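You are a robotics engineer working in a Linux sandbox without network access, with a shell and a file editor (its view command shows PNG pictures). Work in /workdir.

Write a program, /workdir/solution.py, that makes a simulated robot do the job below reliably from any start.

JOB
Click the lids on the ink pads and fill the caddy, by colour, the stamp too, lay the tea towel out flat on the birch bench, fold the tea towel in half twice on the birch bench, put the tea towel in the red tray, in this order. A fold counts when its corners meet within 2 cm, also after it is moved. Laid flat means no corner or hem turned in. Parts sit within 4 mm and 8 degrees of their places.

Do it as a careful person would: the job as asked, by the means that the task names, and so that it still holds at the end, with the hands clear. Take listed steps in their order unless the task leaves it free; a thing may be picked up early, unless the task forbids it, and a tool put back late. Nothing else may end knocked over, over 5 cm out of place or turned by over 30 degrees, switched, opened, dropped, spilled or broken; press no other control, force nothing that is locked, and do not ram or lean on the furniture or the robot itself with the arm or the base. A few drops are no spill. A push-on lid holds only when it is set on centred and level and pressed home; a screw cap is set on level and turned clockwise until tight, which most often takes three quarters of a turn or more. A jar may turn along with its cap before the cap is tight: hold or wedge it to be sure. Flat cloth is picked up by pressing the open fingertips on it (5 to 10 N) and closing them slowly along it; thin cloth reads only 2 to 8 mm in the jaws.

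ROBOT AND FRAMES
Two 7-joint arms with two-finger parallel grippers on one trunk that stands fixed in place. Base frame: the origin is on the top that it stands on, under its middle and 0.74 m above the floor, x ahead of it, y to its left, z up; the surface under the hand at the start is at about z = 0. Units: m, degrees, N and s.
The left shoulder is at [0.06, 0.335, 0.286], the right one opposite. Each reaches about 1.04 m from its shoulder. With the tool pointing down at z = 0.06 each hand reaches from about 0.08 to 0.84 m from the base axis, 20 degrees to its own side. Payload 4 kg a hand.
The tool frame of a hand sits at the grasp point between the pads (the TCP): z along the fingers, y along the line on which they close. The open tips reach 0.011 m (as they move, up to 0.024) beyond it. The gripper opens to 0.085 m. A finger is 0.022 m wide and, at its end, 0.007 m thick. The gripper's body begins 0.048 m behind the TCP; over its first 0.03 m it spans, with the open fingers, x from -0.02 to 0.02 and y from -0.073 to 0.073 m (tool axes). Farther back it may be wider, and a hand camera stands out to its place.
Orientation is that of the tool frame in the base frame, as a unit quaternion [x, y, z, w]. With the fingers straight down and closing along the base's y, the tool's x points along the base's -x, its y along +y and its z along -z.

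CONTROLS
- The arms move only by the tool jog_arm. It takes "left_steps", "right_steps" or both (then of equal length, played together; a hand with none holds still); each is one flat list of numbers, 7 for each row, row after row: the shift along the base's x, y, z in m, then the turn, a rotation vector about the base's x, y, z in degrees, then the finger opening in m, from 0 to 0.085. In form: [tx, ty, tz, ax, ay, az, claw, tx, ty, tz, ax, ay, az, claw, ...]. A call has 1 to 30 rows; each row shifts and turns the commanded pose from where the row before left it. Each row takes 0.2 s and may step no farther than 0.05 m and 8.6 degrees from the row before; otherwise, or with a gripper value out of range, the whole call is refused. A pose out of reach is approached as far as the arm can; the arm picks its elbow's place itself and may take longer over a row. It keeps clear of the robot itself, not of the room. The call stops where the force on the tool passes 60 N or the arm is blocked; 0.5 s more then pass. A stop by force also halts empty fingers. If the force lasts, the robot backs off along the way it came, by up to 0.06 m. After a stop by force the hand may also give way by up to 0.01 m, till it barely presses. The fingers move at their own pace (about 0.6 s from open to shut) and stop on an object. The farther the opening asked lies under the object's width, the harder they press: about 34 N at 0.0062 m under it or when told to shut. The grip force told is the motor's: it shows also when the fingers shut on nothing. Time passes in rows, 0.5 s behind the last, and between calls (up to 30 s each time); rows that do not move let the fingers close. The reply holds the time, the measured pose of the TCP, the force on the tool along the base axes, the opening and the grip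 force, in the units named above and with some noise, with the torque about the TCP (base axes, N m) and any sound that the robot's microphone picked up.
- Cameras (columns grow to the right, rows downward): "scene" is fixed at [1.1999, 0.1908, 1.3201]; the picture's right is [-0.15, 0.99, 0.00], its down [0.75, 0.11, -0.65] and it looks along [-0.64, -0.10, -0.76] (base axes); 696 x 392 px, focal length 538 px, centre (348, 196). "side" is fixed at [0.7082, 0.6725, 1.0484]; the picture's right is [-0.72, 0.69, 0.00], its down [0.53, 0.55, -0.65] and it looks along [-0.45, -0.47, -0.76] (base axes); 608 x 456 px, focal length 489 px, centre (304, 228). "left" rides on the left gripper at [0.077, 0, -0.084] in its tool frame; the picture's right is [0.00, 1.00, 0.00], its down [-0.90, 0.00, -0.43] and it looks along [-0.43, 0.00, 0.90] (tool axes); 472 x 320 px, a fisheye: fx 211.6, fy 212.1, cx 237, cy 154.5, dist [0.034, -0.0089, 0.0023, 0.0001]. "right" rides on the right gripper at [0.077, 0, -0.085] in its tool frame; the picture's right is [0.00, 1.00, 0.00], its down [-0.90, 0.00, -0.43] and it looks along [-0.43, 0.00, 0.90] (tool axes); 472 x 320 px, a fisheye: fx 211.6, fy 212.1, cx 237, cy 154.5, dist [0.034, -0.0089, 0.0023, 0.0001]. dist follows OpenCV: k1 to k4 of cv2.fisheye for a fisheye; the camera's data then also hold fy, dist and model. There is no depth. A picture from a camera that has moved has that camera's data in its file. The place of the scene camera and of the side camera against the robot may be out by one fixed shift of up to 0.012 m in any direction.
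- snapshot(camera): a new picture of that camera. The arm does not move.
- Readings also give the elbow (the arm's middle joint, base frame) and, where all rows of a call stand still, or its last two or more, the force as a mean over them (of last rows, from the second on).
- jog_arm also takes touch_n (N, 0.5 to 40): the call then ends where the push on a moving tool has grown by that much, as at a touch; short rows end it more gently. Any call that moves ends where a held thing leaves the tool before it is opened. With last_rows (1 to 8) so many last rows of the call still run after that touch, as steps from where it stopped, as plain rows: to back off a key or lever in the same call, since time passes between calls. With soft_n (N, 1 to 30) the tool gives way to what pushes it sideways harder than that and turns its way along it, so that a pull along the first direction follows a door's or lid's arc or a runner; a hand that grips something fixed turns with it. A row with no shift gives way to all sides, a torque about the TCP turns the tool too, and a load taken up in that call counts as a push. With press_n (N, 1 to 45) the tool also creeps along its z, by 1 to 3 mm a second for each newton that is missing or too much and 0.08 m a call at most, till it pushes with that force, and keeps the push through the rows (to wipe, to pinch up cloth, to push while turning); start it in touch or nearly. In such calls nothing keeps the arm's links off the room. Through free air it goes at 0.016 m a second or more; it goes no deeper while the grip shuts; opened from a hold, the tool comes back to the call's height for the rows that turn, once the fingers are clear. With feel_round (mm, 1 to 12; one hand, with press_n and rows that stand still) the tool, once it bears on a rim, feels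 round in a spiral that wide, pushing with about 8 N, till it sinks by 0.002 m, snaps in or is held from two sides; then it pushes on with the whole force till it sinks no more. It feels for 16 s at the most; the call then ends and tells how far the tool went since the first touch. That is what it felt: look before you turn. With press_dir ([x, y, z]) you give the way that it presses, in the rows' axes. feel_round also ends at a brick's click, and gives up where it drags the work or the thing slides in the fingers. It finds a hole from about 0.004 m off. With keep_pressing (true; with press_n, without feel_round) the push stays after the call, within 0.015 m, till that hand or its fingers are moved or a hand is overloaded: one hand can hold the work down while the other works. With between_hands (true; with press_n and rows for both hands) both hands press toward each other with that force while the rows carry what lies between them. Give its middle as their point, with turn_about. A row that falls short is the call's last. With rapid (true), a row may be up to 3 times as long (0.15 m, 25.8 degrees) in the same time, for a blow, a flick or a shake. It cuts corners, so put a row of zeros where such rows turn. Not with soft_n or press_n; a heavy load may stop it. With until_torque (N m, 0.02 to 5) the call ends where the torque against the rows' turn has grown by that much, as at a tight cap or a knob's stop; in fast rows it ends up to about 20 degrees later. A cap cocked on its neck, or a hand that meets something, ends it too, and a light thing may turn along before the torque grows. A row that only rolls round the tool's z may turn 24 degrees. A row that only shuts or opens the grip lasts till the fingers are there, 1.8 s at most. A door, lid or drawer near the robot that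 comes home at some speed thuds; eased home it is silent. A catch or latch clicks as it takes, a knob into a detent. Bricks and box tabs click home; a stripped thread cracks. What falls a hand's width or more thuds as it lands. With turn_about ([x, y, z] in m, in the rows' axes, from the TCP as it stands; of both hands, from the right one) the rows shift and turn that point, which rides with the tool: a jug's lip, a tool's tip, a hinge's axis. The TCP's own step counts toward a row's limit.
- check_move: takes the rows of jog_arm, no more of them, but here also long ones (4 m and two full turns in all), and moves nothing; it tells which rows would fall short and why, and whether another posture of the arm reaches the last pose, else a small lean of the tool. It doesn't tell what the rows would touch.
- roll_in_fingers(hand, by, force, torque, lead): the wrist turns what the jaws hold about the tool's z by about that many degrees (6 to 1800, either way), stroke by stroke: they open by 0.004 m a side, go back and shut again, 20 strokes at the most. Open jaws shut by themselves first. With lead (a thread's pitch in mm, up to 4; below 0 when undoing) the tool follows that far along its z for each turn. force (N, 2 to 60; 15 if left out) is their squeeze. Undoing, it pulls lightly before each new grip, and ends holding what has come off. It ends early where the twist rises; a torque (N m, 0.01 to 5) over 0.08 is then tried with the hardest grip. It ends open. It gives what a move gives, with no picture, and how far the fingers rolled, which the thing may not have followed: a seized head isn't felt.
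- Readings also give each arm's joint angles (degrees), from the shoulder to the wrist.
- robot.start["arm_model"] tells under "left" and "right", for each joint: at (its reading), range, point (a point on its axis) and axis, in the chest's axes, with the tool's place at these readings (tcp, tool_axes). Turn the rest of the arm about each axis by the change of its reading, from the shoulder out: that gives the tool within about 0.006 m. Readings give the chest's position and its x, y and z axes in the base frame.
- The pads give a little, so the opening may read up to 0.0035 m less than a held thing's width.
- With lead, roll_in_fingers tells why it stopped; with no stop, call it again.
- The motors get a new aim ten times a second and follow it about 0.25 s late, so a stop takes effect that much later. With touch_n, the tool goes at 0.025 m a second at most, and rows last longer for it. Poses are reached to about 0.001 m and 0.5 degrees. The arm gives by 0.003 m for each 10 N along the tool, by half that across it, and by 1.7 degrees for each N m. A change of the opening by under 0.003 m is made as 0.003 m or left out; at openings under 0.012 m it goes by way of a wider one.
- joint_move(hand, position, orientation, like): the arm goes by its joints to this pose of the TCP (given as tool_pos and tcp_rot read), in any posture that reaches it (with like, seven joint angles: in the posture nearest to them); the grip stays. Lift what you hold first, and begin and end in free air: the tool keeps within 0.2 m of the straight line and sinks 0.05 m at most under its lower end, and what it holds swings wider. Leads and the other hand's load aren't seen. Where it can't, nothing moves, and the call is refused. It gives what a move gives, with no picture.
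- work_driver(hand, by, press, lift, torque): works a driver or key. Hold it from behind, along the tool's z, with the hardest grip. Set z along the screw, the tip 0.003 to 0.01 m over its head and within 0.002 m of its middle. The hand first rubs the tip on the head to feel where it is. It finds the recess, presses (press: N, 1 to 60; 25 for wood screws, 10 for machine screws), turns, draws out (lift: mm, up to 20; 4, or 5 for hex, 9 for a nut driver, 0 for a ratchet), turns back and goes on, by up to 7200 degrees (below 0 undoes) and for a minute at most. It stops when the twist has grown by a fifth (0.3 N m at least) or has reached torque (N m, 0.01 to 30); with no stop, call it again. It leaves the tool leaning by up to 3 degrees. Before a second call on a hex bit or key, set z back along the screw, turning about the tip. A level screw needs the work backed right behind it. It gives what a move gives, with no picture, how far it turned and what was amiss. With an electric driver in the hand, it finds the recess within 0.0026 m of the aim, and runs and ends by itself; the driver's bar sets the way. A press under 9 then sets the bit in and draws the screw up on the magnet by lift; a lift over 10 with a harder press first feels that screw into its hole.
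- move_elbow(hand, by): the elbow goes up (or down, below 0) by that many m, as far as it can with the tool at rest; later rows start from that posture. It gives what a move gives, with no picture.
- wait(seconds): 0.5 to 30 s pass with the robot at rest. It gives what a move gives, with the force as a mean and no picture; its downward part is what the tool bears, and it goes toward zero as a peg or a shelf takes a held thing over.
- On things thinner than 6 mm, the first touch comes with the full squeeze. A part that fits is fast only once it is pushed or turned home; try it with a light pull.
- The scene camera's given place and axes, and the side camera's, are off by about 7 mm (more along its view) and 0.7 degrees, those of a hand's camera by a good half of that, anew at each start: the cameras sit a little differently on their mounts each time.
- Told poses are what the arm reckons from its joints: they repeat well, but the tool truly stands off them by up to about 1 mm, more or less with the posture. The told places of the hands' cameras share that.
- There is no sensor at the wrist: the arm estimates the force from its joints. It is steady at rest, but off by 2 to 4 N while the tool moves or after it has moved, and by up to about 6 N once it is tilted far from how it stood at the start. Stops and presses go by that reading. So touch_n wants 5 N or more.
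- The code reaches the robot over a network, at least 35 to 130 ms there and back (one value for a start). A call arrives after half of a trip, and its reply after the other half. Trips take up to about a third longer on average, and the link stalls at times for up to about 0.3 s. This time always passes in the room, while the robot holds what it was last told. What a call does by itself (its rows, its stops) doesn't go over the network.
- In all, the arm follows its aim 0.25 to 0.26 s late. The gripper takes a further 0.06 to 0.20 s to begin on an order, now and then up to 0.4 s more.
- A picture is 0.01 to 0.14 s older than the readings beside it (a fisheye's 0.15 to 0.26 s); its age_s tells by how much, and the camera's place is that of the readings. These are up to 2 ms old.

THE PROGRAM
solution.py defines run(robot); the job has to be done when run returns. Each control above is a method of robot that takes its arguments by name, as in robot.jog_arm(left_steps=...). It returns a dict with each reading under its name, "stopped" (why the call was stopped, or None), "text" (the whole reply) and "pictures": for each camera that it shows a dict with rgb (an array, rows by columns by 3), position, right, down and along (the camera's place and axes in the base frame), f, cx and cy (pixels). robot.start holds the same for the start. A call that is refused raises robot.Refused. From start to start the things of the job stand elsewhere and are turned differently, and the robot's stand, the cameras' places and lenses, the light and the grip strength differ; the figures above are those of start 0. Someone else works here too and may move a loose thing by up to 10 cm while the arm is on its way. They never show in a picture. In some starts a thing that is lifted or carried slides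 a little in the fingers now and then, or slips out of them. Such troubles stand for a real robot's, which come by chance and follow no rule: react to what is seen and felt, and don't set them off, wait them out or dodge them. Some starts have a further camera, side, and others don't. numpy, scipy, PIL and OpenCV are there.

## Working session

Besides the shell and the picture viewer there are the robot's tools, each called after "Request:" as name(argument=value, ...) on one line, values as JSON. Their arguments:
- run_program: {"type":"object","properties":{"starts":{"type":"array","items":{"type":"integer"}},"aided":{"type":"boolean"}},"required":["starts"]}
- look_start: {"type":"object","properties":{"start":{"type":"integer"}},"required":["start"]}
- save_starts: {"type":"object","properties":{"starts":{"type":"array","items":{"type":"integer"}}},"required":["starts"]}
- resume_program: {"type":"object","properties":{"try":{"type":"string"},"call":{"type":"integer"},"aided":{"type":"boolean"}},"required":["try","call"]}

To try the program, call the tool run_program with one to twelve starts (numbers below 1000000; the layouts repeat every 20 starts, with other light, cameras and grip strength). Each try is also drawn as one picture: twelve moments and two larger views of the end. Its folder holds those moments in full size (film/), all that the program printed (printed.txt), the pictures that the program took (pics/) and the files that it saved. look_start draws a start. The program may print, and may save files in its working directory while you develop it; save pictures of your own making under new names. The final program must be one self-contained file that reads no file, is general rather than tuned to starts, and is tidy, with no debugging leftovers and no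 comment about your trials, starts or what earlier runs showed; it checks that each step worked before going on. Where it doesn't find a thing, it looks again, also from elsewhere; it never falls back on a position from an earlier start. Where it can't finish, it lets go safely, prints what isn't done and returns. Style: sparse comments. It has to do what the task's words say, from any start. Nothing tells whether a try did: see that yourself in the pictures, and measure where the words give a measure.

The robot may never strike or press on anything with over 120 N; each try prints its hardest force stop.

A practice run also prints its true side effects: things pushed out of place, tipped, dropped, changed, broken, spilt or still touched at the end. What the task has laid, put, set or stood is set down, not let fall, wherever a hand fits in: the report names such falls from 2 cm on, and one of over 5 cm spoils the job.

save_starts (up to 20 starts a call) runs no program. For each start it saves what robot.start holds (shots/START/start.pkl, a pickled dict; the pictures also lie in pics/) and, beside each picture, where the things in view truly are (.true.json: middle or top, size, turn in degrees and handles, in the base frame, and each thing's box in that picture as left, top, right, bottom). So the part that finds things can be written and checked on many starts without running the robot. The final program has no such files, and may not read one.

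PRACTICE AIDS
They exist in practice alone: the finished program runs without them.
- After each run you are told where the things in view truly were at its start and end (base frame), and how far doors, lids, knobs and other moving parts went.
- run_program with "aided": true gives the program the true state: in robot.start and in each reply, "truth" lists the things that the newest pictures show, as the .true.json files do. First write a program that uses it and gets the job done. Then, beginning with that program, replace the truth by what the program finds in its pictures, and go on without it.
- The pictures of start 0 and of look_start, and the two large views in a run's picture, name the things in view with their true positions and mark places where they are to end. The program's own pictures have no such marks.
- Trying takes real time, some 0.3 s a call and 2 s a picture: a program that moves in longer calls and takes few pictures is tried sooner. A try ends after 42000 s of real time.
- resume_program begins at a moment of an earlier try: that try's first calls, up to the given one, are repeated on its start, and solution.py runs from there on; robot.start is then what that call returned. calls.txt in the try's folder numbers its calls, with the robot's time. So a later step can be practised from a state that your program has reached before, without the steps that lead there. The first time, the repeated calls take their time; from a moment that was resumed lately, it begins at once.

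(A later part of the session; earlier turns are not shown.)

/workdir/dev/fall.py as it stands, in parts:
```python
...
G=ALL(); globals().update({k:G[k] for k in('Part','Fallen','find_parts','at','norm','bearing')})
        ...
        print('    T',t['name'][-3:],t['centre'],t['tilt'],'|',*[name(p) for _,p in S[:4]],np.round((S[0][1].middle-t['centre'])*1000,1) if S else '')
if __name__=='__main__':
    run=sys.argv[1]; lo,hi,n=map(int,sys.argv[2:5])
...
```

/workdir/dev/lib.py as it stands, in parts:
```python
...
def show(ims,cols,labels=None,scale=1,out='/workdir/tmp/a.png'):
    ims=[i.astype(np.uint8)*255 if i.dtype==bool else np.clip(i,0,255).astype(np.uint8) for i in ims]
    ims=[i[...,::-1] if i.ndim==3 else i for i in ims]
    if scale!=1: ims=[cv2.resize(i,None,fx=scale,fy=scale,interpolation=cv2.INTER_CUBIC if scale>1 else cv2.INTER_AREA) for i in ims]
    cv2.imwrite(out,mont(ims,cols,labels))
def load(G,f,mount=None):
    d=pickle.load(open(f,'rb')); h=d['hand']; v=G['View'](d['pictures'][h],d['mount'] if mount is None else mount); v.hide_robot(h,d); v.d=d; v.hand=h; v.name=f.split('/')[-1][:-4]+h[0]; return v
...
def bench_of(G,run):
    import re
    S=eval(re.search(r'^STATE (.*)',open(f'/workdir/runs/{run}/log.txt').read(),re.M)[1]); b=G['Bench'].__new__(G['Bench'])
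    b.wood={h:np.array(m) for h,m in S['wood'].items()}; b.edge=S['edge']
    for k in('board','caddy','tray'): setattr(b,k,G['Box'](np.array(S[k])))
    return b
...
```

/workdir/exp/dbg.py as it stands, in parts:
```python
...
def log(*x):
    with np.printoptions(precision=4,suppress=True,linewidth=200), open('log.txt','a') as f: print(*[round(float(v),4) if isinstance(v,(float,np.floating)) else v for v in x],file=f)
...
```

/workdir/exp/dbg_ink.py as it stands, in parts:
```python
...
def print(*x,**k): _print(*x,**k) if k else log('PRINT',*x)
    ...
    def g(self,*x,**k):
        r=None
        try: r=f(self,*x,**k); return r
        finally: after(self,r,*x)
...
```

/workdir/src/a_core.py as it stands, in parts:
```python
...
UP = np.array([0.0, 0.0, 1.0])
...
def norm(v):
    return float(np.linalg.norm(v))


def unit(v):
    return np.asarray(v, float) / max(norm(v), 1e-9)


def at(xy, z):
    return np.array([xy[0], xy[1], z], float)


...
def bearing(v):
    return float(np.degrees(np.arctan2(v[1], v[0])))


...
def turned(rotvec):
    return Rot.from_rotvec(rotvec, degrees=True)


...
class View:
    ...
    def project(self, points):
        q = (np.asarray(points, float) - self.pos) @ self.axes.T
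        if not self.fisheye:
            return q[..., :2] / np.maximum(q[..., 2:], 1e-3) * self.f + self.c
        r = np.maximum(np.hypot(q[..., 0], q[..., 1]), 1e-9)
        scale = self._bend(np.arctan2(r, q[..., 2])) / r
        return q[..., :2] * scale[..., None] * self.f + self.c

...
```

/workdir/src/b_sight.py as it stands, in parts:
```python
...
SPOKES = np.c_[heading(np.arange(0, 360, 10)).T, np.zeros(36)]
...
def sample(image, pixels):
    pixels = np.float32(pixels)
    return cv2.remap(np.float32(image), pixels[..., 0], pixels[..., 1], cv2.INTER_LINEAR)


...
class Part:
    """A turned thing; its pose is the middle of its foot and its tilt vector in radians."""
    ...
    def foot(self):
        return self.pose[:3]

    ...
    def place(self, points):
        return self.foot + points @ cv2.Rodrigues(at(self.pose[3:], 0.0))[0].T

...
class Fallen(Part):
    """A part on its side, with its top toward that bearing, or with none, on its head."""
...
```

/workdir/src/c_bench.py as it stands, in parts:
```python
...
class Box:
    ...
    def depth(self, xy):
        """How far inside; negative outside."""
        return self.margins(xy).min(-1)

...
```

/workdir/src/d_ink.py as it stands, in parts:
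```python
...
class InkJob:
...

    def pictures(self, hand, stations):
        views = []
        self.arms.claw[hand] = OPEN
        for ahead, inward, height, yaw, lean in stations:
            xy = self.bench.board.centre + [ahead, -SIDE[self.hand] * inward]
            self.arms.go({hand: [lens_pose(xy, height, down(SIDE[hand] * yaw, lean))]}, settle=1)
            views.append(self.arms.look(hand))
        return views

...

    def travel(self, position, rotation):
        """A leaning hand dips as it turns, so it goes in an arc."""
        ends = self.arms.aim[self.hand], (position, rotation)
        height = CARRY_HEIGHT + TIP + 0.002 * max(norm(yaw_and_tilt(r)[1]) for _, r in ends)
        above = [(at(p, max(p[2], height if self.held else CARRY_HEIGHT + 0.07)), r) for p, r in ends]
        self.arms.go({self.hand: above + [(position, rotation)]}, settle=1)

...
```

Request:
run_program(starts=[0,8,3,11], aided=true)

```text
start 0: the program ran to its end; ended at 2339 s after 1050 calls; force stops 0; side effects: none; picture: runs/061_start0/film.png
truly, at the start (base frame, m): round ink pad middle [0.352, -0.387, 0.02], turned 90.0 degrees; round ink pad middle [0.413, -0.222, 0.02], turned -4.0 degrees; round ink pad middle [0.511, -0.285, 0.02], turned -11.0 degrees; round ink pad middle [0.349, -0.221, 0.02], turned -155.0 degrees; star stamp middle [0.41, -0.331, 0.031], turned 76.0 degrees; ink pad lid middle [0.472, -0.229, 0.014], turned 96.0 degrees; ink pad lid middle [0.418, -0.428, 0.014], turned -73.0 degrees; ink pad lid middle [0.352, -0.315, 0.014], turned -90.0 degrees; ink pad lid middle [0.523, -0.5, 0.008], turned -140.0 degrees; tea towel middle [0.275, 0.039, 0.023], its own corners [[0.381, 0.094, 0.001], [0.293, 0.033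, 0.001], [0.182, 0.112, 0.001], [0.245, 0.072, 0.019]], 17% lying open; birch bench top [0.165, 0.03, 0.0], turned 90.0 degrees; towel tray top [0.301, 0.362, 0.004], turned 81.0 degrees; red tray middle [0.301, 0.362, 0.018], turned 81.0 degrees; ink board middle [0.36, -0.315, 0.003], turned 90.0 degrees; ink caddy middle [0.258, -0.315, 0.013], turned 90.0 degrees
truly, at the end (base frame, m): round ink pad middle [0.282, -0.346, 0.026], turned 172.0 degrees; round ink pad middle [0.285, -0.28, 0.034], turned 12.0 degrees; round ink pad middle [0.511, -0.285, 0.02], turned -11.0 degrees; round ink pad middle [0.233, -0.245, 0.026], turned -168.0 degrees; star stamp middle [0.228, -0.31, 0.037], turned -59.0 degrees; ink pad lid middle [0.282, -0.346, 0.04], turned 177.0 degrees; ink pad lid middle [0.285, -0.28, 0.02], turned 21.0 degrees; ink pad lid middle [0.367, -0.257, 0.014], turned 160.0 degrees; ink pad lid middle [0.233, -0.245, 0.04], turned -154.0 degrees; tea towel middle [0.275, 0.039, 0.023], its own corners [[0.381, 0.094, 0.001], [0.293, 0.033, 0.001], [0.182, 0.112, 0.001], [0.245, 0.072, 0.019]], 17% lying open; birch bench top [0.165, 0.03, 0.0], turned 90.0 degrees; towel tray top [0.301, 0.362, 0.004], turned 81.0 degrees; ink board middle [0.36, -0.315, 0.003], turned 90.0 degrees; ink caddy middle [0.256, -0.312, 0.013], turned 86.0 degrees; red tray middle [0.301, 0.362, 0.018], turned 81.0 degrees; yellow t-shirt middle [0.209, -0.57, 0.032], its own corners (two of the hem, then the upper outer ends) [[0.205, -0.491, 0.001], [0.213, -0.563, 0.001], [0.111, -0.619, 0.001], [0.286, -0.515, 0.001]], the middle of its top edge [0.187, -0.654, 0.005], 20% lying open

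start 8: the program ran to its end; ended at 2065 s after 992 calls; force stops 0; side effects: ink green on the floor; ink green lid on the floor; picture: runs/061_start8/film.png
truly, at the start (base frame, m): round ink pad middle [0.352, -0.387, 0.02], turned 90.0 degrees; round ink pad middle [0.418, -0.243, 0.02], turned 90.0 degrees; round ink pad middle [0.484, -0.315, 0.02], turned 90.0 degrees; round ink pad middle [0.352, -0.243, 0.02], turned 90.0 degrees; star stamp middle [0.418, -0.315, 0.031], turned 90.0 degrees; ink pad lid middle [0.521, -0.213, 0.012], turned -126.0 degrees; ink pad lid middle [0.418, -0.387, 0.014], turned -90.0 degrees; ink pad lid middle [0.352, -0.315, 0.014], turned -90.0 degrees; ink pad lid middle [0.484, -0.387, 0.014], turned -90.0 degrees; tea towel middle [0.256, 0.039, 0.021], its own corners [[0.373, 0.061, 0.001], [0.275, 0.024, 0.001], [0.2, 0.102, 0.001], [0.19, -0.017, 0.001]], 18% lying open; birch bench top [0.165, 0.03, 0.0], turned 90.0 degrees; towel tray top [0.378, 0.36, 0.004], turned 102.0 degrees; red tray middle [0.378, 0.36, 0.018], turned 102.0 degrees; ink board middle [0.36, -0.315, 0.003], turned 90.0 degrees; ink caddy middle [0.258, -0.315, 0.013], turned 90.0 degrees
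truly, at the end (base frame, m): round ink pad middle [0.285, -0.349, 0.026], turned -10.0 degrees; round ink pad middle [0.285, -0.283, 0.026], turned 119.0 degrees; round ink pad middle [1.025, -0.152, -0.722], turned 78.0 degrees; round ink pad middle [0.232, -0.25, 0.026], turned 69.0 degrees; star stamp middle [0.231, -0.316, 0.037], turned 83.0 degrees; ink pad lid middle [0.285, -0.349, 0.04], turned 99.0 degrees; ink pad lid middle [0.285, -0.283, 0.04], turned 174.0 degrees; ink pad lid middle [1.012, -0.149, -0.722], turned -102.0 degrees; ink pad lid middle [0.232, -0.25, 0.04], turned -91.0 degrees; tea towel middle [0.256, 0.039, 0.021], its own corners [[0.373, 0.061, 0.001], [0.275, 0.024, 0.001], [0.2, 0.102, 0.001], [0.19, -0.017, 0.001]], 18% lying open; towel tray top [0.378, 0.36, 0.004], turned 102.0 degrees; ink board middle [0.36, -0.318, 0.003], turned 89.0 degrees; red tray middle [0.378, 0.36, 0.018], turned 102.0 degrees; ink caddy middle [0.258, -0.316, 0.013], turned 89.0 degrees; yellow t-shirt middle [0.209, -0.57, 0.032], its own corners (two of the hem, then the upper outer ends) [[0.205, -0.491, 0.001], [0.213, -0.563, 0.001], [0.111, -0.619, 0.001], [0.286, -0.515, 0.001]], the middle of its top edge [0.187, -0.654, 0.005], 20% lying open

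start 3: the program ran to its end; ended at 1809 s after 851 calls; force stops 0; side effects: none; picture: runs/061_start3/film.png
truly, at the start (base frame, m): round ink pad middle [0.361, -0.41, 0.02], turned 54.0 degrees; round ink pad middle [0.418, -0.243, 0.02], turned 90.0 degrees; round ink pad middle [0.484, -0.315, 0.02], turned 90.0 degrees; round ink pad middle [0.352, -0.243, 0.02], turned 90.0 degrees; star stamp middle [0.418, -0.315, 0.031], turned 90.0 degrees; ink pad lid middle [0.484, -0.243, 0.014], turned -90.0 degrees; ink pad lid middle [0.43, -0.414, 0.014], turned -100.0 degrees; ink pad lid middle [0.352, -0.315, 0.014], turned -90.0 degrees; ink pad lid middle [0.535, -0.378, 0.012], turned 59.0 degrees; tea towel middle [0.304, 0.066, 0.019], its own corners [[0.422, 0.099, 0.001], [0.322, 0.076, 0.003], [0.207, 0.156, 0.001], [0.288, -0.022, 0.026]], 18% lying open; birch bench top [0.165, 0.03, 0.0], turned 90.0 degrees; towel tray top [0.341, 0.373, 0.004], turned 104.0 degrees; red tray middle [0.341, 0.373, 0.018], turned 104.0 degrees; ink board middle [0.36, -0.315, 0.003], turned 90.0 degrees; ink caddy middle [0.258, -0.315, 0.013], turned 90.0 degrees
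truly, at the end (base frame, m): round ink pad middle [0.286, -0.349, 0.026], turned -147.0 degrees; round ink pad middle [0.286, -0.282, 0.026], turned 117.0 degrees; round ink pad middle [0.231, -0.382, 0.026], turned 160.0 degrees; round ink pad middle [0.231, -0.249, 0.026], turned -54.0 degrees; star stamp middle [0.231, -0.315, 0.037], turned 100.0 degrees; ink pad lid middle [0.286, -0.349, 0.04], turned 68.0 degrees; ink pad lid middle [0.286, -0.282, 0.04], turned -40.0 degrees; ink pad lid middle [0.231, -0.382, 0.04], turned -30.0 degrees; ink pad lid middle [0.231, -0.249, 0.04], turned -38.0 degrees; tea towel middle [0.304, 0.066, 0.019], its own corners [[0.422, 0.099, 0.001], [0.322, 0.076, 0.003], [0.207, 0.156, 0.001], [0.288, -0.022, 0.026]], 18% lying open; birch bench top [0.165, 0.03, 0.0], turned 90.0 degrees; towel tray top [0.341, 0.373, 0.004], turned 104.0 degrees; red tray middle [0.341, 0.373, 0.018], turned 104.0 degrees; ink board middle [0.361, -0.315, 0.003], turned 90.0 degrees; yellow t-shirt middle [0.209, -0.57, 0.032], its own corners (two of the hem, then the upper outer ends) [[0.205, -0.491, 0.001], [0.213, -0.563, 0.001], [0.111, -0.619, 0.001], [0.286, -0.515, 0.001]], the middle of its top edge [0.187, -0.654, 0.005], 20% lying open; ink caddy middle [0.259, -0.315, 0.013], turned 90.0 degrees

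start 11: the program ran to its end; ended at 2380 s after 1068 calls; force stops 0; side effects: ink green on the floor; ink green lid on the floor; picture: runs/061_start11/film.png
truly, at the start (base frame, m): round ink pad middle [0.345, -0.393, 0.02], turned -172.0 degrees; round ink pad middle [0.408, -0.196, 0.018], turned -162.0 degrees; round ink pad middle [0.484, -0.315, 0.02], turned 90.0 degrees; round ink pad middle [0.357, -0.264, 0.02], turned 3.0 degrees; star stamp middle [0.418, -0.315, 0.031], turned 90.0 degrees; ink pad lid middle [0.505, -0.206, 0.014], turned 121.0 degrees; ink pad lid middle [0.418, -0.387, 0.014], turned -90.0 degrees; ink pad lid middle [0.352, -0.315, 0.014], turned -90.0 degrees; ink pad lid middle [0.482, -0.43, 0.013], turned 125.0 degrees; tea towel middle [0.352, 0.021, 0.022], its own corners [[0.455, 0.097, 0.001], [0.362, 0.045, 0.001], [0.251, 0.071, 0.001], [0.42, -0.04, 0.001]], 20% lying open; birch bench top [0.165, 0.03, 0.0], turned 90.0 degrees; towel tray top [0.353, 0.378, 0.004], turned 84.0 degrees; ink board middle [0.36, -0.315, 0.003], turned 90.0 degrees; ink caddy middle [0.258, -0.315, 0.013], turned 90.0 degrees; red tray middle [0.353, 0.378, 0.018], turned 84.0 degrees
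truly, at the end (base frame, m): round ink pad middle [0.286, -0.349, 0.026], turned -167.0 degrees; round ink pad middle [0.53, 0.101, 0.018], turned 77.0 degrees; round ink pad middle [0.495, -0.174, -0.722], turned -7.0 degrees; round ink pad middle [0.231, -0.249, 0.026], turned -7.0 degrees; star stamp middle [0.231, -0.316, 0.037], turned 97.0 degrees; ink pad lid middle [0.286, -0.349, 0.04], turned -47.0 degrees; ink pad lid middle [0.418, -0.387, 0.014], turned -90.0 degrees; ink pad lid middle [0.497, -0.161, -0.722], turned 173.0 degrees; ink pad lid middle [0.231, -0.249, 0.04], turned -111.0 degrees; tea towel middle [0.352, 0.021, 0.022], its own corners [[0.455, 0.097, 0.001], [0.362, 0.045, 0.001], [0.251, 0.071, 0.001], [0.42, -0.04, 0.001]], 20% lying open; birch bench top [0.165, 0.03, 0.0], turned 90.0 degrees; towel tray top [0.353, 0.378, 0.004], turned 84.0 degrees; ink board middle [0.36, -0.315, 0.003], turned 90.0 degrees; ink caddy middle [0.258, -0.315, 0.013], turned 90.0 degrees; red tray middle [0.353, 0.378, 0.018], turned 84.0 degrees; yellow t-shirt middle [0.209, -0.57, 0.032], its own corners (two of the hem, then the upper outer ends) [[0.205, -0.491, 0.001], [0.213, -0.563, 0.001], [0.111, -0.619, 0.001], [0.286, -0.515, 0.001]], the middle of its top edge [0.187, -0.654, 0.005], 20% lying open
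```

```bash
cd /workdir; cat > dev/k.sh <<'E'
#!/bin/bash
# k.sh RUN [from] [n]: ink story
grep -E "^(SURVEY|INSPECT|STOOD|DROP|PRINT|RESULT)|!!.*(stopped|reach)" /workdir/runs/$1/log.txt | grep -v "row 1 (right hand): the held" | sed -E 's/PRINT Trying again: the/*/; s/^SURVEY ([0-9]+) [0-9.]+/S\1/; s/^INSPECT [0-9]+/  I/; s/[:]0\./:/g; s/\x27//g' | cut -c1-210 | tail -n +${2:-1} | head -${3:-60}
E
chmod +x dev/k.sh; dev/k.sh 061_start3 1 70
```

```text
S44 o.lid:84* o.pad:81 p.stamp:80 b.lid:78 g.lid:78 b.pad:77 r.lid:73 g.pad:73 r.pad:71  
S63 p.stamp:79 o.pad:78 g.lid:78 b.pad:76 b.lid:76 r.pad:73 r.lid:69 o.lid:68 g.pad:67  
DROP (lid, blue) 106
* blue pad is not where it was.
  I b.pad:72 [b.pad:71] [(pad, 0)]
  I b.lid^:66 [b.lid^:49] [(lid, 180)]
S135 o.pad:73 p.stamp:71 r.capped:70 o.lid:64 g.capped:60 b.pad:71 b.lid^:49  [(lid, [0.418, -0.371, 0.014], 180)]
DROP (lid, orange) 145
* orange lid slipped out of the fingers.
  I b.pad:72 [b.pad:67] [(pad, 0)]
  I b.lid^:68 [b.lid^:50] [(lid, 180)]
  I o.pad:72 [o.pad:78] [(pad, 0)]
  I o.lid^:62 [o.lid^:66] [(lid, 180)]
S186 r.capped:81 p.stamp:81 g.capped:72 b.pad:67 b.lid^:50 o.pad:78 o.lid^:66*  [(lid, [0.418, -0.371, 0.014], 180), (lid, [0.443, -0.212, 0.014], 180)]
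DROP (capped, red) 196
* red capped slipped out of the fingers.
  I r.capped>-20:64 [r.capped>162:63] [(pad, 90), (lid, 90)]
  I b.pad:76 [b.pad:64] [(pad, 0)]
  I b.lid^:68 [b.lid^:53] [(lid, 180)]
  I o.pad:72 [o.pad:75] [(pad, 0)]
  I o.lid:65 [o.lid^:65] [(lid, 180)]
S243 p.stamp:79 g.capped:71 r.capped>162:63 b.pad:64 b.lid^:53 o.pad:75 o.lid^:65*  [(pad, [0.374, -0.396, 0.024], 90), (lid, [0.387, -0.401, 0.024], 90), (lid, [0.431, -0.369, 0.014], 180), (lid, [0.443, -0.21
  I r.capped>160:69 [r.capped>-18:58] [(pad, 90), (lid, 90)]
  I b.pad:70 [b.pad:71] [(pad, 0)]
  I b.lid^:67 [b.lid^:53] [(lid, 180)]
  I o.pad:74 [o.pad:82] [(pad, 0)]
  I o.lid^:65 [o.lid^:68] [(lid, 180)]
S315 r.capped>-18:58 b.pad:71 b.lid^:53 o.pad:82 o.lid^:68* gp [(pad, [0.374, -0.396, 0.024], 90), (lid, [0.387, -0.401, 0.024], 90), (lid, [0.431, -0.369, 0.014], 180), (lid, [0.443, -0.212, 0.014], 180)]
STOOD 335 r.capped>-18:61
  I r.capped:77 [r.capped:62] [(pad, 0), (lid, 0)]
  I b.lid^:69 [b.lid^:54] [(lid, 180)]
  I b.pad:67 [b.pad:70] [(pad, 0)]
  I o.lid:72 [o.lid^:61] [(lid, 180)]
  I o.pad:71 [o.pad:80] [(pad, 0)]
S378 r.capped:62* b.lid^:54 b.pad:70 o.lid^:61* o.pad:80 gp [(lid, [0.431, -0.369, 0.014], 180), (lid, [0.443, -0.212, 0.014], 180)]
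  I b.pad:72 [b.pad:72] [(pad, 0)]
  I b.lid:68 [b.lid^:52] [(lid, 180)]
  I o.pad:76 [o.pad:75] [(pad, 0)]
  I o.lid:66 [o.lid^:67] [(lid, 180)]
S430 r.capped:77 b.pad:72 b.lid^:52 o.pad:75 o.lid^:67* gp [(lid, [0.431, -0.369, 0.014], 180), (lid, [0.443, -0.212, 0.014], 180)]
  I b.pad:75 [b.pad:73] [(pad, 0)]
  I b.lid:70 [b.lid^:54] [(lid, 180)]
  I o.pad:79 [o.pad:80] [(pad, 0)]
  I o.lid^:67 [o.lid^:66] [(lid, 180)]
S482 b.pad:73 b.lid^:54 o.pad:80 o.lid^:66* grp [(lid, [0.431, -0.369, 0.014], 180), (lid, [0.443, -0.212, 0.014], 180)]
STOOD 512 b.lid^:65
  I b.lid^:80 [b.lid:65] [(lid, 0)]
  I b.pad:73 [b.pad:60] [(pad, 0)]
  I o.pad:76 [o.pad:82] [(pad, 0)]
  I o.lid:74 [o.lid^:66] [(lid, 180)]
S547 b.lid:65 b.pad:60 o.pad:82 o.lid^:66* grp [(lid, [0.443, -0.212, 0.014], 180)]
  I o.pad:71 [o.pad:75] [(pad, 0)]
  I o.lid:62 [o.lid^:62] [(lid, 180)]
S590 b.capped:70 o.pad:75 o.lid^:62* grp [(lid, [0.444, -0.212, 0.014], 180)]
  I o.lid:80 [o.lid^:67] [(lid, 180)]
  I o.pad:79 [o.pad:80] [(pad, 0)]
S627 o.lid^:67* o.pad:80 gbrp [(lid, [0.444, -0.212, 0.014], 180)]
STOOD 652 o.lid^:59
* orange lid is not in the fingers.
  I o.pad:73 [o.pad:79] [(pad, 0)]
  I o.lid^:67 [o.lid^:81] [(lid, 180)]
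S676 o.pad:79 o.lid^:81 gbrp [(lid, [0.484, -0.279, 0.014], 180)]
STOOD 707 o.lid^:65
  I o.pad:75 [o.pad:79] [(pad, 0)]
  I o.lid^:68 [o.lid:63] [(lid, 0)]
S729 o.pad:79 o.lid:63 gbrp 
S757 o.capped:71 gbrp 
DROP (capped, orange) 766
* orange capped slipped out of the fingers.
  I o.capped^:69 [o.capped^:75] [(pad, 180), (lid, 180)]
```

```bash
cd /workdir && dev/k.sh 061_start0 1 60
```

```text
  I g.lid:84 [g.lid:72] [(lid, 0)]
  I g.lid:61 [g.pad:54] [(pad, 0)]
S57 o.lid:86 b.pad:85 b.lid:83* o.pad:82 p.stamp:81 r.pad:79 r.lid:77 g.lid:72 g.pad:54  
  I g.lid:84 [g.lid:73] [(lid, 0)]
  I g.lid:66 [g.pad:52] [(pad, 0)]
S92 o.lid:88 p.stamp:87 b.lid:86 r.lid:85 b.pad:85 o.pad:81 r.pad:80 g.lid:73 g.pad:52  
DROP (lid, green) 102
* green lid slipped out of the fingers.
  I g.lid^:74 [g.pad:49] [(pad, 0)]
  I g.lid:62 [] [(lid, 180)]
S127 o.lid:88 b.pad:81 r.pad:81 p.stamp:79 r.lid:77 b.lid:75 o.pad:63 g.pad:49  [(lid, [0.378, -0.248, 0.014], 180)]
  I g.lid^:75 [g.pad:51] [(pad, 0)]
  I g.lid^:65 [] [(lid, 180)]
  I o.capped:73 [o.capped:78] [(pad, 0), (lid, 0)]
  I o.capped:63 [o.capped:67] [(pad, 0), (lid, 0)]
S211 p.stamp:81 b.capped:77 g.pad:51 o.capped:78 o.capped:67  [(lid, [0.378, -0.248, 0.014], 180)]
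* orange capped is not where it was.
  I g.lid^:72 [g.pad:52] [(pad, 0)]
  I g.lid:69 [] [(lid, 180)]
  I o.capped^:81 [o.capped:64] [(pad, 0), (lid, 0)]
  I r.capped:70 [r.capped:77] [(pad, 0), (lid, 0)]
S254 p.stamp:83 b.capped:70 g.pad:52 o.capped:64 r.capped:77  [(lid, [0.378, -0.248, 0.014], 180)]
   !! 267 543.7 jog_arm [the right tool went since the first touch: [0.0001, -0.0013, -0.0077], stopped in row 4 (right hand): it sank and bears again, or is held from two sides; the commanded pose is now the m
DROP (capped, red) 278
* red capped slipped out of the fingers.
  I g.lid^:76 [g.pad:51] [(pad, 0)]
  I g.lid:61 [] [(lid, 180)]
  I o.capped:49 [] []
  I r.capped>0:55 [r.capped>-177:60] [(pad, 90), (lid, 90)]
S319 p.stamp:84 b.capped:77 g.pad:51 r.capped>-177:60 o [(pad, [0.35, -0.35, 0.024], 90), (lid, [0.363, -0.35, 0.024], 90), (lid, [0.378, -0.248, 0.014], 180)]
DROP (capped, blue) 329
* blue capped slipped out of the fingers.
  I g.lid:74 [] [(lid, 180)]
  I g.lid^:71 [g.pad:55] [(pad, 0)]
  I r.capped>2:53 [r.capped>-177:62] [(pad, 90), (lid, 90)]
  I b.capped>41:83 [b.capped>-143:61] [(pad, 90), (lid, 90)]
S367 p.stamp:79 g.pad:55 r.capped>-177:62 b.capped>-143:61 o [(pad, [0.35, -0.35, 0.024], 90), (pad, [0.33, -0.052, 0.018], 90), (lid, [0.363, -0.35, 0.024], 90), (lid, [0.341, -0.044, 0.018], 90), (lid, [0.367
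DROP (stamp, plain) 377
* plain stamp slipped out of the fingers.
  I g.lid^:72 [g.pad:53] [(pad, 0)]
  I g.lid:50 [] [(lid, 180)]
  I r.capped>11:56 [r.capped>-176:62] [(pad, 90), (lid, 90)]
  I b.capped>-136:72 [b.capped>-143:63] [(pad, 90), (lid, 90)]
  I p.stamp>-122:62 [p.stamp>-123:45] [(amp, 100)]
S425 g.pad:53 r.capped>-176:62 b.capped>-143:63 p.stamp>-123:45 o [(pad, [0.347, -0.352, 0.024], 90), (pad, [0.33, -0.052, 0.018], 90), (amp, [0.442, -0.265, 0.022], 100), (lid, [0.361, -0.351, 0.024], 90), (li
STOOD 438 r.capped>-176:55
  I g.lid^:76 [g.pad:54] [(pad, 0)]
  I g.lid:50 [] [(lid, 180)]
  I r.capped>86:60 [r.capped>-89:57] [(pad, 90), (lid, 90)]
  I b.capped>37:86 [b.capped>-144:65] [(pad, 90), (lid, 90)]
  I p.stamp>-123:59 [p.stamp>-123:46] [(amp, 100)]
S482 g.pad:54 r.capped>-89:57 b.capped>-144:65 p.stamp>-123:46 o [(pad, [0.469, -0.373, 0.024], 90), (pad, [0.33, -0.052, 0.018], 90), (amp, [0.442, -0.265, 0.022], 100), (lid, [0.469, -0.387, 0.024], 90), (lid
STOOD 503 r.capped>-89:67
  I g.lid:71 [g.pad:55] [(pad, 0)]
  I g.lid:59 [] [(lid, 180)]
  I r.capped:77 [r.capped:75] [(pad, 0), (lid, 0)]
  I b.capped>-137:79 [b.capped>-143:63] [(pad, 90), (lid, 90)]
  I p.stamp>-122:58 [p.stamp>-123:46] [(amp, 100)]
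S548 g.pad:55 r.capped:75 b.capped>-143:63 p.stamp>-123:46 o [(pad, [0.33, -0.052, 0.018], 90), (amp, [0.442, -0.265, 0.022], 100), (lid, [0.341, -0.044, 0.018], 90), (lid, [0.367, -0.257, 0.014], 180)]
  I g.lid^:72 [g.pad:54] [(pad, 0)]
```

```bash
cd /workdir && cat > dev/ins.py <<'E'
# dataset of inspect triples with the truth
from fall import *
fit=G['fit']; sample=G['sample']; SPOKES=G['SPOKES']; UP=G['UP']; turned=G['turned']; unit=G['unit']
def data(pat):
    seen={}
    for d in sorted(glob.glob('/workdir/runs/'+pat)):
        run=d.split('/')[-1]; fs=sorted(glob.glob(d+'/v*.pkl')); ns=[int(f[-8:-4]) for f in fs]
        for l in open(d+'/log.txt'):
            m=re.match(r'INSPECT (\d+) (\w)\.',l)
            if not m: continue
            k=ns.index(int(m[1])); D=[pickle.load(open(f,'rb')) for f in fs[k-2:k+1]]
            c=np.mean([x['pictures']['right']['position'] for x in D],0)[:2]
            T={t['name'][-3:]:t for x in D for t in x['truth'] if t['name'] in('round ink pad','ink pad lid','star stamp') and norm(c-t['centre'][:2])<0.03}
            if not T: continue
            kind='capped' if len(T)==2 else {'pad':'pad','lid':'lid','amp':'stamp'}[list(T)[0]]; t=T.get('pad') or list(T.values())[0]
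            key=(run,kind,m[2],t['tilt'],tuple(np.round(t['centre'][:2],2)))
            if key in seen: continue
            seen[key]=1
            yield run,int(m[1]),fs[k-2:k+1],kind,{c[0]:c for c in G['COLOURS']+('plain',)}[m[2]],t,T
if __name__=='__main__':
    I=[];L=[]
    for run,c,fs,kind,col,t,T in data(sys.argv[1]):
        if kind!=sys.argv[2]: continue
        for f in fs:
            v=load(G,f); u=v.project(t['centre']); d=norm(v.pos-t['centre']); r=int(0.033*212/d)
            I.append(cv2.resize(cv2.getRectSubPix(np.uint8(v.rgb),(2*r,2*r),tuple(u)),(104,104),interpolation=cv2.INTER_CUBIC)); L.append('%s %d %d'%(run[9:],c,t['tilt']) if f==fs[0] else '')
    show(I,15,L)
E
python3 dev/ins.py '061_*' lid; cp tmp/a.png tmp/b.png; python3 dev/ins.py '061_*' capped
```

```text
(no output)
```

View /workdir/tmp/b.png

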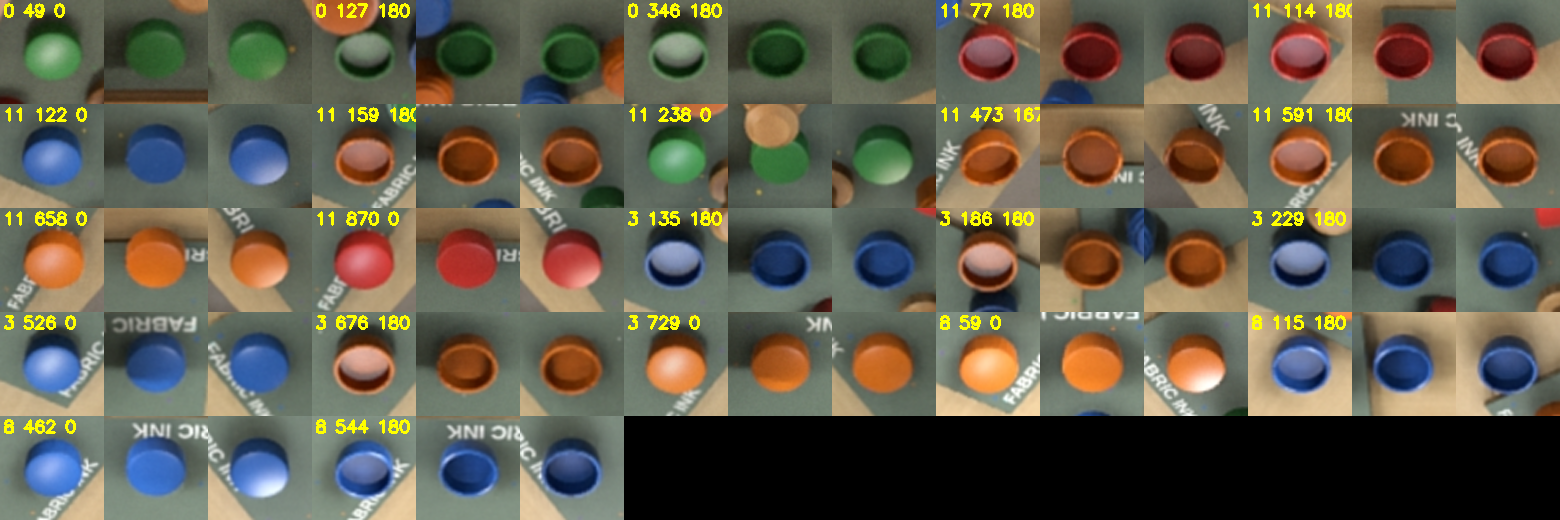

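View /workdir/tmp/a.png

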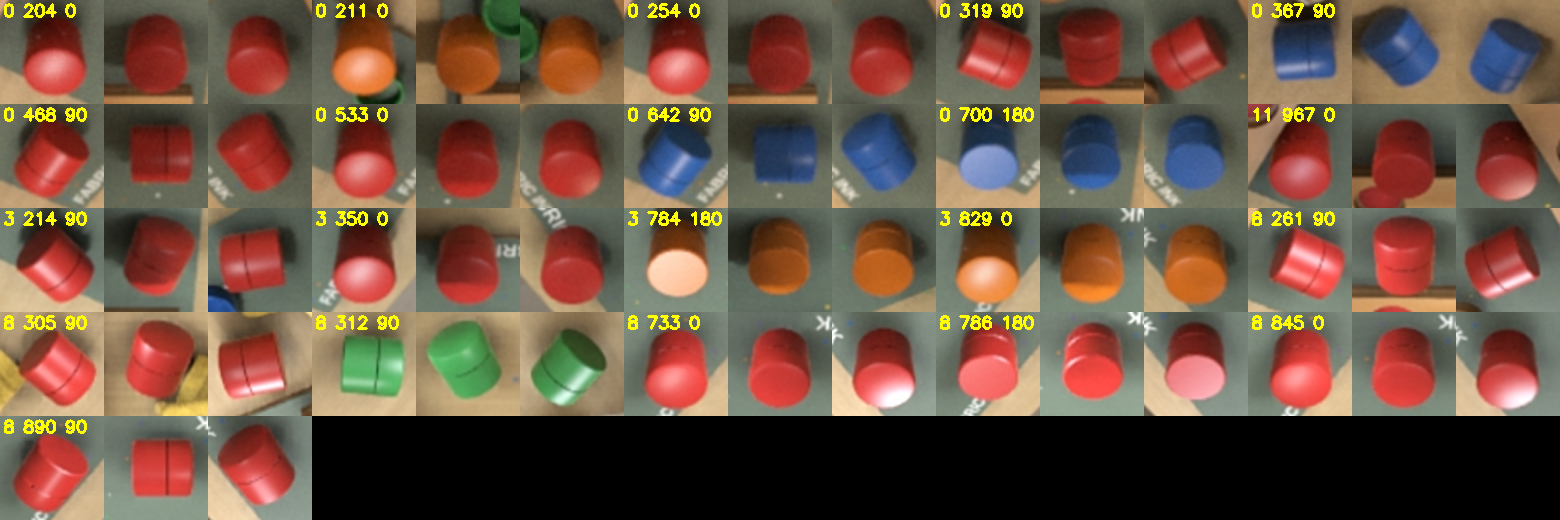

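```bash
cd /workdir && cat > dev/ins2.py <<'E'
from ins import *
def shade(part,V,rings,facing=-1):
    out=[]
    for v in V:
        sp=SPOKES[SPOKES@unit(turned(-part.tilt).apply(v.pos-part.middle))>facing]
        if len(sp): out.append(np.log(10+sample(v.rgb.max(-1),v.project(part.place(np.array([sp*r+UP*z for r,z in rings])/1000)))))
    return np.hstack(out)
for run,c,fs,kind,col,t,T in data('061_*'):
    if kind not in sys.argv[1:]: continue
    V=[load(G,f) for f in fs]; xy=np.mean([q['centre'][:2] for q in T.values()],0); ly=abs(t['tilt']-90)<20
    z=0.006*(bench_of(G,run).board.depth(xy)>0)
    if ly and kind=='capped':
        tw=bearing(np.subtract(T['lid']['centre'],t['centre'])); xy=np.array(t['centre'][:2])+0.0037*G['heading'](tw); H=lambda:[Fallen(kind,col,at(xy,z),tw),Fallen(kind,col,at(xy,z),tw+180)]
    elif ly: continue
    else: H=lambda:[Part(kind,col,at(xy,z)),Fallen(kind,col,at(xy,z))][::-1 if t['tilt']>90 else 1]
    P=H(); [fit(V,[p],2) for p in P]; s='joint %.2f %.2f'%tuple(p.score for p in P)
    Q=H(); sc=np.zeros(2)
    for v in V:
        for k,q in enumerate(Q): fit([v],[q],2); sc[k]+=q.score/3
    s+=' single %.2f %.2f'%tuple(sc)
    Q=[Part(kind,col,at(xy,z))]; fit(V,Q,3); s+=' dz %.1f'%((Q[0].foot[2]-z)*1000)
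    if kind=='lid':
        p=Fallen(kind,col,at(xy,z)); fit(V,[p],2); s+=' rim '+str(np.round(np.median(shade(p,V,[(17,0)])-shade(p,V,[(r,0) for r in (15,14,13,12)]),1),2))
    if kind=='capped':
        L=shade(P[0],V,[(18,z) for z in range(12,25)],0.4); s+=' seam14..22 '+str(np.int32(100*np.mean((L[:-4]+L[4:])/2-L[2:-2],1)))
    print(run[9:],c,col[0],kind,t['tilt'],s)
E
python3 dev/ins2.py lid capped pad | sort -k4,4 -k5,5n
```

```text
0 204 o capped 0 joint 0.78 0.49 single 0.87 0.80 dz 0.4 seam14..22 [0 0 0 0 0 0 1 0 0]
0 211 o capped 0 joint 0.67 0.43 single 0.74 0.68 dz 0.4 seam14..22 [0 0 0 0 0 0 0 0 0]
0 254 r capped 0 joint 0.77 0.44 single 0.85 0.77 dz 0.4 seam14..22 [0 0 0 0 0 0 0 0 0]
0 533 r capped 0 joint 0.75 0.47 single 0.85 0.82 dz 0.2 seam14..22 [0 0 0 0 0 0 0 0 0]
11 967 r capped 0 joint 0.58 0.47 single 0.70 0.73 dz 1.3 seam14..22 [0 0 0 0 0 0 0 0 0]
3 350 r capped 0 joint 0.50 0.62 single 0.84 0.76 dz 1.7 seam14..22 [0 0 0 0 0 0 1 1 0]
3 829 o capped 0 joint 0.65 0.52 single 0.72 0.84 dz 1.3 seam14..22 [0 0 0 0 0 1 1 0 0]
8 733 r capped 0 joint 0.54 0.65 single 0.70 0.82 dz 1.9 seam14..22 [0 0 0 0 0 0 1 0 0]
8 845 o capped 0 joint 0.56 0.62 single 0.70 0.83 dz 1.8 seam14..22 [0 0 0 0 0 0 1 1 0]
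0 319 r capped 90 joint 0.57 0.59 single 0.64 0.65 dz 2.1 seam14..22 [ 0 -1 -2  0  2  3  2  0 -1]
0 367 b capped 90 joint 0.62 0.65 single 0.79 0.75 dz 1.7 seam14..22 [ 0  0 -1 -2  0  5  4  0 -2]
0 468 r capped 90 joint 0.60 0.58 single 0.74 0.74 dz 0.6 seam14..22 [ 0  0 -1 -1  2  5  2 -1 -2]
0 642 b capped 90 joint 0.57 0.60 single 0.67 0.67 dz 0.6 seam14..22 [-1 -1  0  0  2  3  2  0 -1]
3 214 r capped 90 joint 0.61 0.67 single 0.63 0.69 dz 1.9 seam14..22 [ 0  0 -2 -4  0  8  7 -1 -4]
8 261 r capped 90 joint 0.67 0.68 single 0.69 0.73 dz 2.4 seam14..22 [ 0  0 -2 -4  0  8  5 -2 -3]
8 305 r capped 90 joint 0.73 0.71 single 0.81 0.79 dz 1.8 seam14..22 [ 0  0 -1 -4  0  8  6 -1 -3]
8 312 g capped 90 joint 0.62 0.54 single 0.66 0.67 dz 1.1 seam14..22 [ 0  0 -3 -4 -1  9 12 -1 -7]
8 890 r capped 90 joint 0.71 0.69 single 0.74 0.74 dz 3.0 seam14..22 [ 0  0  0 -1 -5  0 11  5 -4]
0 700 b capped 180 joint 0.52 0.49 single 0.60 0.84 dz 1.6 seam14..22 [ 0  0  0  0  0  0  0 -1 -2]
3 784 o capped 180 joint 0.78 0.36 single 0.81 0.69 dz 2.9 seam14..22 [ 0  0  0  0  0  0 -2 -3 -3]
8 786 r capped 180 joint 0.81 0.29 single 0.84 0.79 dz 2.8 seam14..22 [ 0  0  1  2  0 -4 -6 -3  0]
0 49 g lid 0 joint 0.72 0.43 single 0.78 0.63 dz -0.0 rim [-0.09 -0.11 -0.12 -0.13]
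11 122 b lid 0 joint 0.59 0.64 single 0.90 0.85 dz 1.8 rim [-0.18 -0.2  -0.22 -0.23]
11 238 g lid 0 joint 0.61 0.48 single 0.82 0.75 dz 1.2 rim [-0.12 -0.15 -0.16 -0.17]
11 658 o lid 0 joint 0.69 0.49 single 0.78 0.87 dz 1.1 rim [-0.09 -0.11 -0.12 -0.12]
11 870 r lid 0 joint 0.59 0.62 single 0.86 0.88 dz 1.7 rim [-0.13 -0.15 -0.15 -0.15]
3 526 b lid 0 joint 0.65 0.58 single 0.86 0.76 dz 1.4 rim [-0.15 -0.17 -0.19 -0.19]
3 729 o lid 0 joint 0.63 0.52 single 0.65 0.82 dz 1.6 rim [-0.17 -0.19 -0.18 -0.19]
8 462 b lid 0 joint 0.52 0.71 single 0.84 0.85 dz 2.1 rim [-0.15 -0.19 -0.21 -0.21]
8 59 o lid 0 joint 0.55 0.57 single 0.61 0.76 dz 2.2 rim [-0.17 -0.18 -0.18 -0.19]
11 473 o lid 167 joint 0.37 0.34 single 0.64 0.66 dz 6.5 rim [0.11 0.13 0.12 0.09]
0 127 g lid 180 joint 0.41 0.42 single 0.49 0.50 dz -0.2 rim [0.12 0.17 0.18 0.22]
0 346 g lid 180 joint 0.38 0.29 single 0.48 0.47 dz -2.3 rim [0.2  0.42 0.51 0.52]
11 114 r lid 180 joint 0.67 0.46 single 0.71 0.80 dz 2.1 rim [0.26 0.36 0.41 0.41]
11 159 o lid 180 joint 0.76 0.36 single 0.78 0.71 dz 3.0 rim [0.16 0.32 0.37 0.38]
11 591 o lid 180 joint 0.76 0.38 single 0.80 0.73 dz 2.8 rim [0.21 0.32 0.4  0.41]
11 77 r lid 180 joint 0.69 0.33 single 0.71 0.76 dz 3.3 rim [0.23 0.38 0.42 0.43]
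3 135 b lid 180 joint 0.52 0.45 single 0.55 0.63 dz 1.9 rim [0.15 0.26 0.42 0.43]
3 186 o lid 180 joint 0.69 0.51 single 0.69 0.73 dz 2.6 rim [0.21 0.36 0.48 0.43]
3 229 b lid 180 joint 0.56 0.44 single 0.63 0.73 dz 2.0 rim [0.13 0.27 0.39 0.36]
3 676 o lid 180 joint 0.84 0.34 single 0.87 0.80 dz 3.1 rim [0.16 0.28 0.31 0.32]
8 115 b lid 180 joint 0.65 0.38 single 0.69 0.72 dz 3.5 rim [0.24 0.43 0.5  0.47]
8 544 b lid 180 joint 0.63 0.41 single 0.65 0.69 dz 2.9 rim [0.27 0.46 0.53 0.5 ]
0 57 g pad 0 joint 0.54 0.15 single 0.57 0.31 dz -1.4
11 150 o pad 0 joint 0.72 0.23 single 0.82 0.48 dz 0.9
11 246 g pad 0 joint 0.55 0.21 single 0.69 0.41 dz 0.7
11 70 r pad 0 joint 0.77 0.25 single 0.90 0.40 dz 0.5
3 128 b pad 0 joint 0.71 0.27 single 0.80 0.43 dz 0.5
3 179 o pad 0 joint 0.78 0.27 single 0.84 0.52 dz 0.4
8 107 b pad 0 joint 0.65 0.24 single 0.84 0.52 dz 0.9
8 469 b pad 0 joint 0.60 0.22 single 0.85 0.53 dz 1.3
8 51 o pad 0 joint 0.73 0.26 single 0.86 0.50 dz 0.9
```

```bash
cd /workdir && cat > dev/ins3.py <<'E'
from ins import *
for run,c,fs,kind,col,t,T in data('061_*'):
    if not(kind=='capped' and abs(t['tilt']-90)>80 or kind=='lid' and t['tilt']<5): continue
    V=[load(G,f) for f in fs]; xy=np.array(t['centre'][:2]); z=0.006*(bench_of(G,run).board.depth(xy)>0)
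    p=Part(kind,col,at(xy,z)); fit(V,[p],2); g=[];r=[]
    for v in V:
        fit([v],[p],2)
        L=np.log(10+sample(cv2.GaussianBlur(v.rgb.mean(-1),(0,0),0.8),v.project(p.place(np.array([SPOKES*q/1000+UP*(p.height-0.001) for q in (6,11,14.5)])))))
        g.append([np.median(np.abs(L[1]-np.roll(L[1],18))),np.median(np.abs(L[0]-L[1])),np.median(L[0]-L[2])])
    print(kind,t['tilt'],run[9:],c,*np.int32(100*np.array(g).T))
E
python3 dev/ins3.py | sort -k2,2n
```

```text
capped 0 0 204 [20 15  8] [11  4  3] [20 -6  0]
capped 0 0 211 [11 14  3] [11  4  2] [20 -4 -2]
capped 0 0 254 [20 14  8] [12  2  2] [20 -6  0]
capped 0 0 533 [26 27  9] [9 3 1] [17 -7 -2]
capped 0 11 967 [21  1 47] [9 1 7] [15 -2  8]
capped 0 3 350 [26 42  1] [11  4  1] [17 -3 -5]
capped 0 3 829 [17 38  2] [8 7 1] [14 -8 -2]
capped 0 8 733 [21 10 53] [ 6  2 10] [ 9 -1 17]
capped 0 8 845 [21 11 58] [ 6  3 11] [ 9 -4 18]
lid 0 0 49 [18 13  9] [16  4  1] [27 -7 -2]
lid 0 11 122 [14  2 36] [7 0 6] [13 -1  4]
lid 0 11 238 [18  2 44] [12  1  7] [18 -2  9]
lid 0 11 658 [16  4 30] [7 0 5] [11 -2  3]
lid 0 11 870 [22  3 40] [9 1 6] [15 -3  2]
lid 0 3 526 [18 30  2] [9 6 1] [17 -9  0]
lid 0 3 729 [16 23  5] [9 5 1] [ 17 -11  -1]
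lid 0 8 462 [16  7 49] [6 2 8] [11 -2 12]
lid 0 8 59 [12  6 41] [5 2 7] [ 9 -3  7]
capped 180 0 700 [ 8 36  5] [1 3 1] [ 0 -4  0]
capped 180 3 784 [ 6 28  4] [1 5 1] [ 1 -4  0]
capped 180 8 786 [ 6  8 11] [1 1 2] [0 0 0]
```

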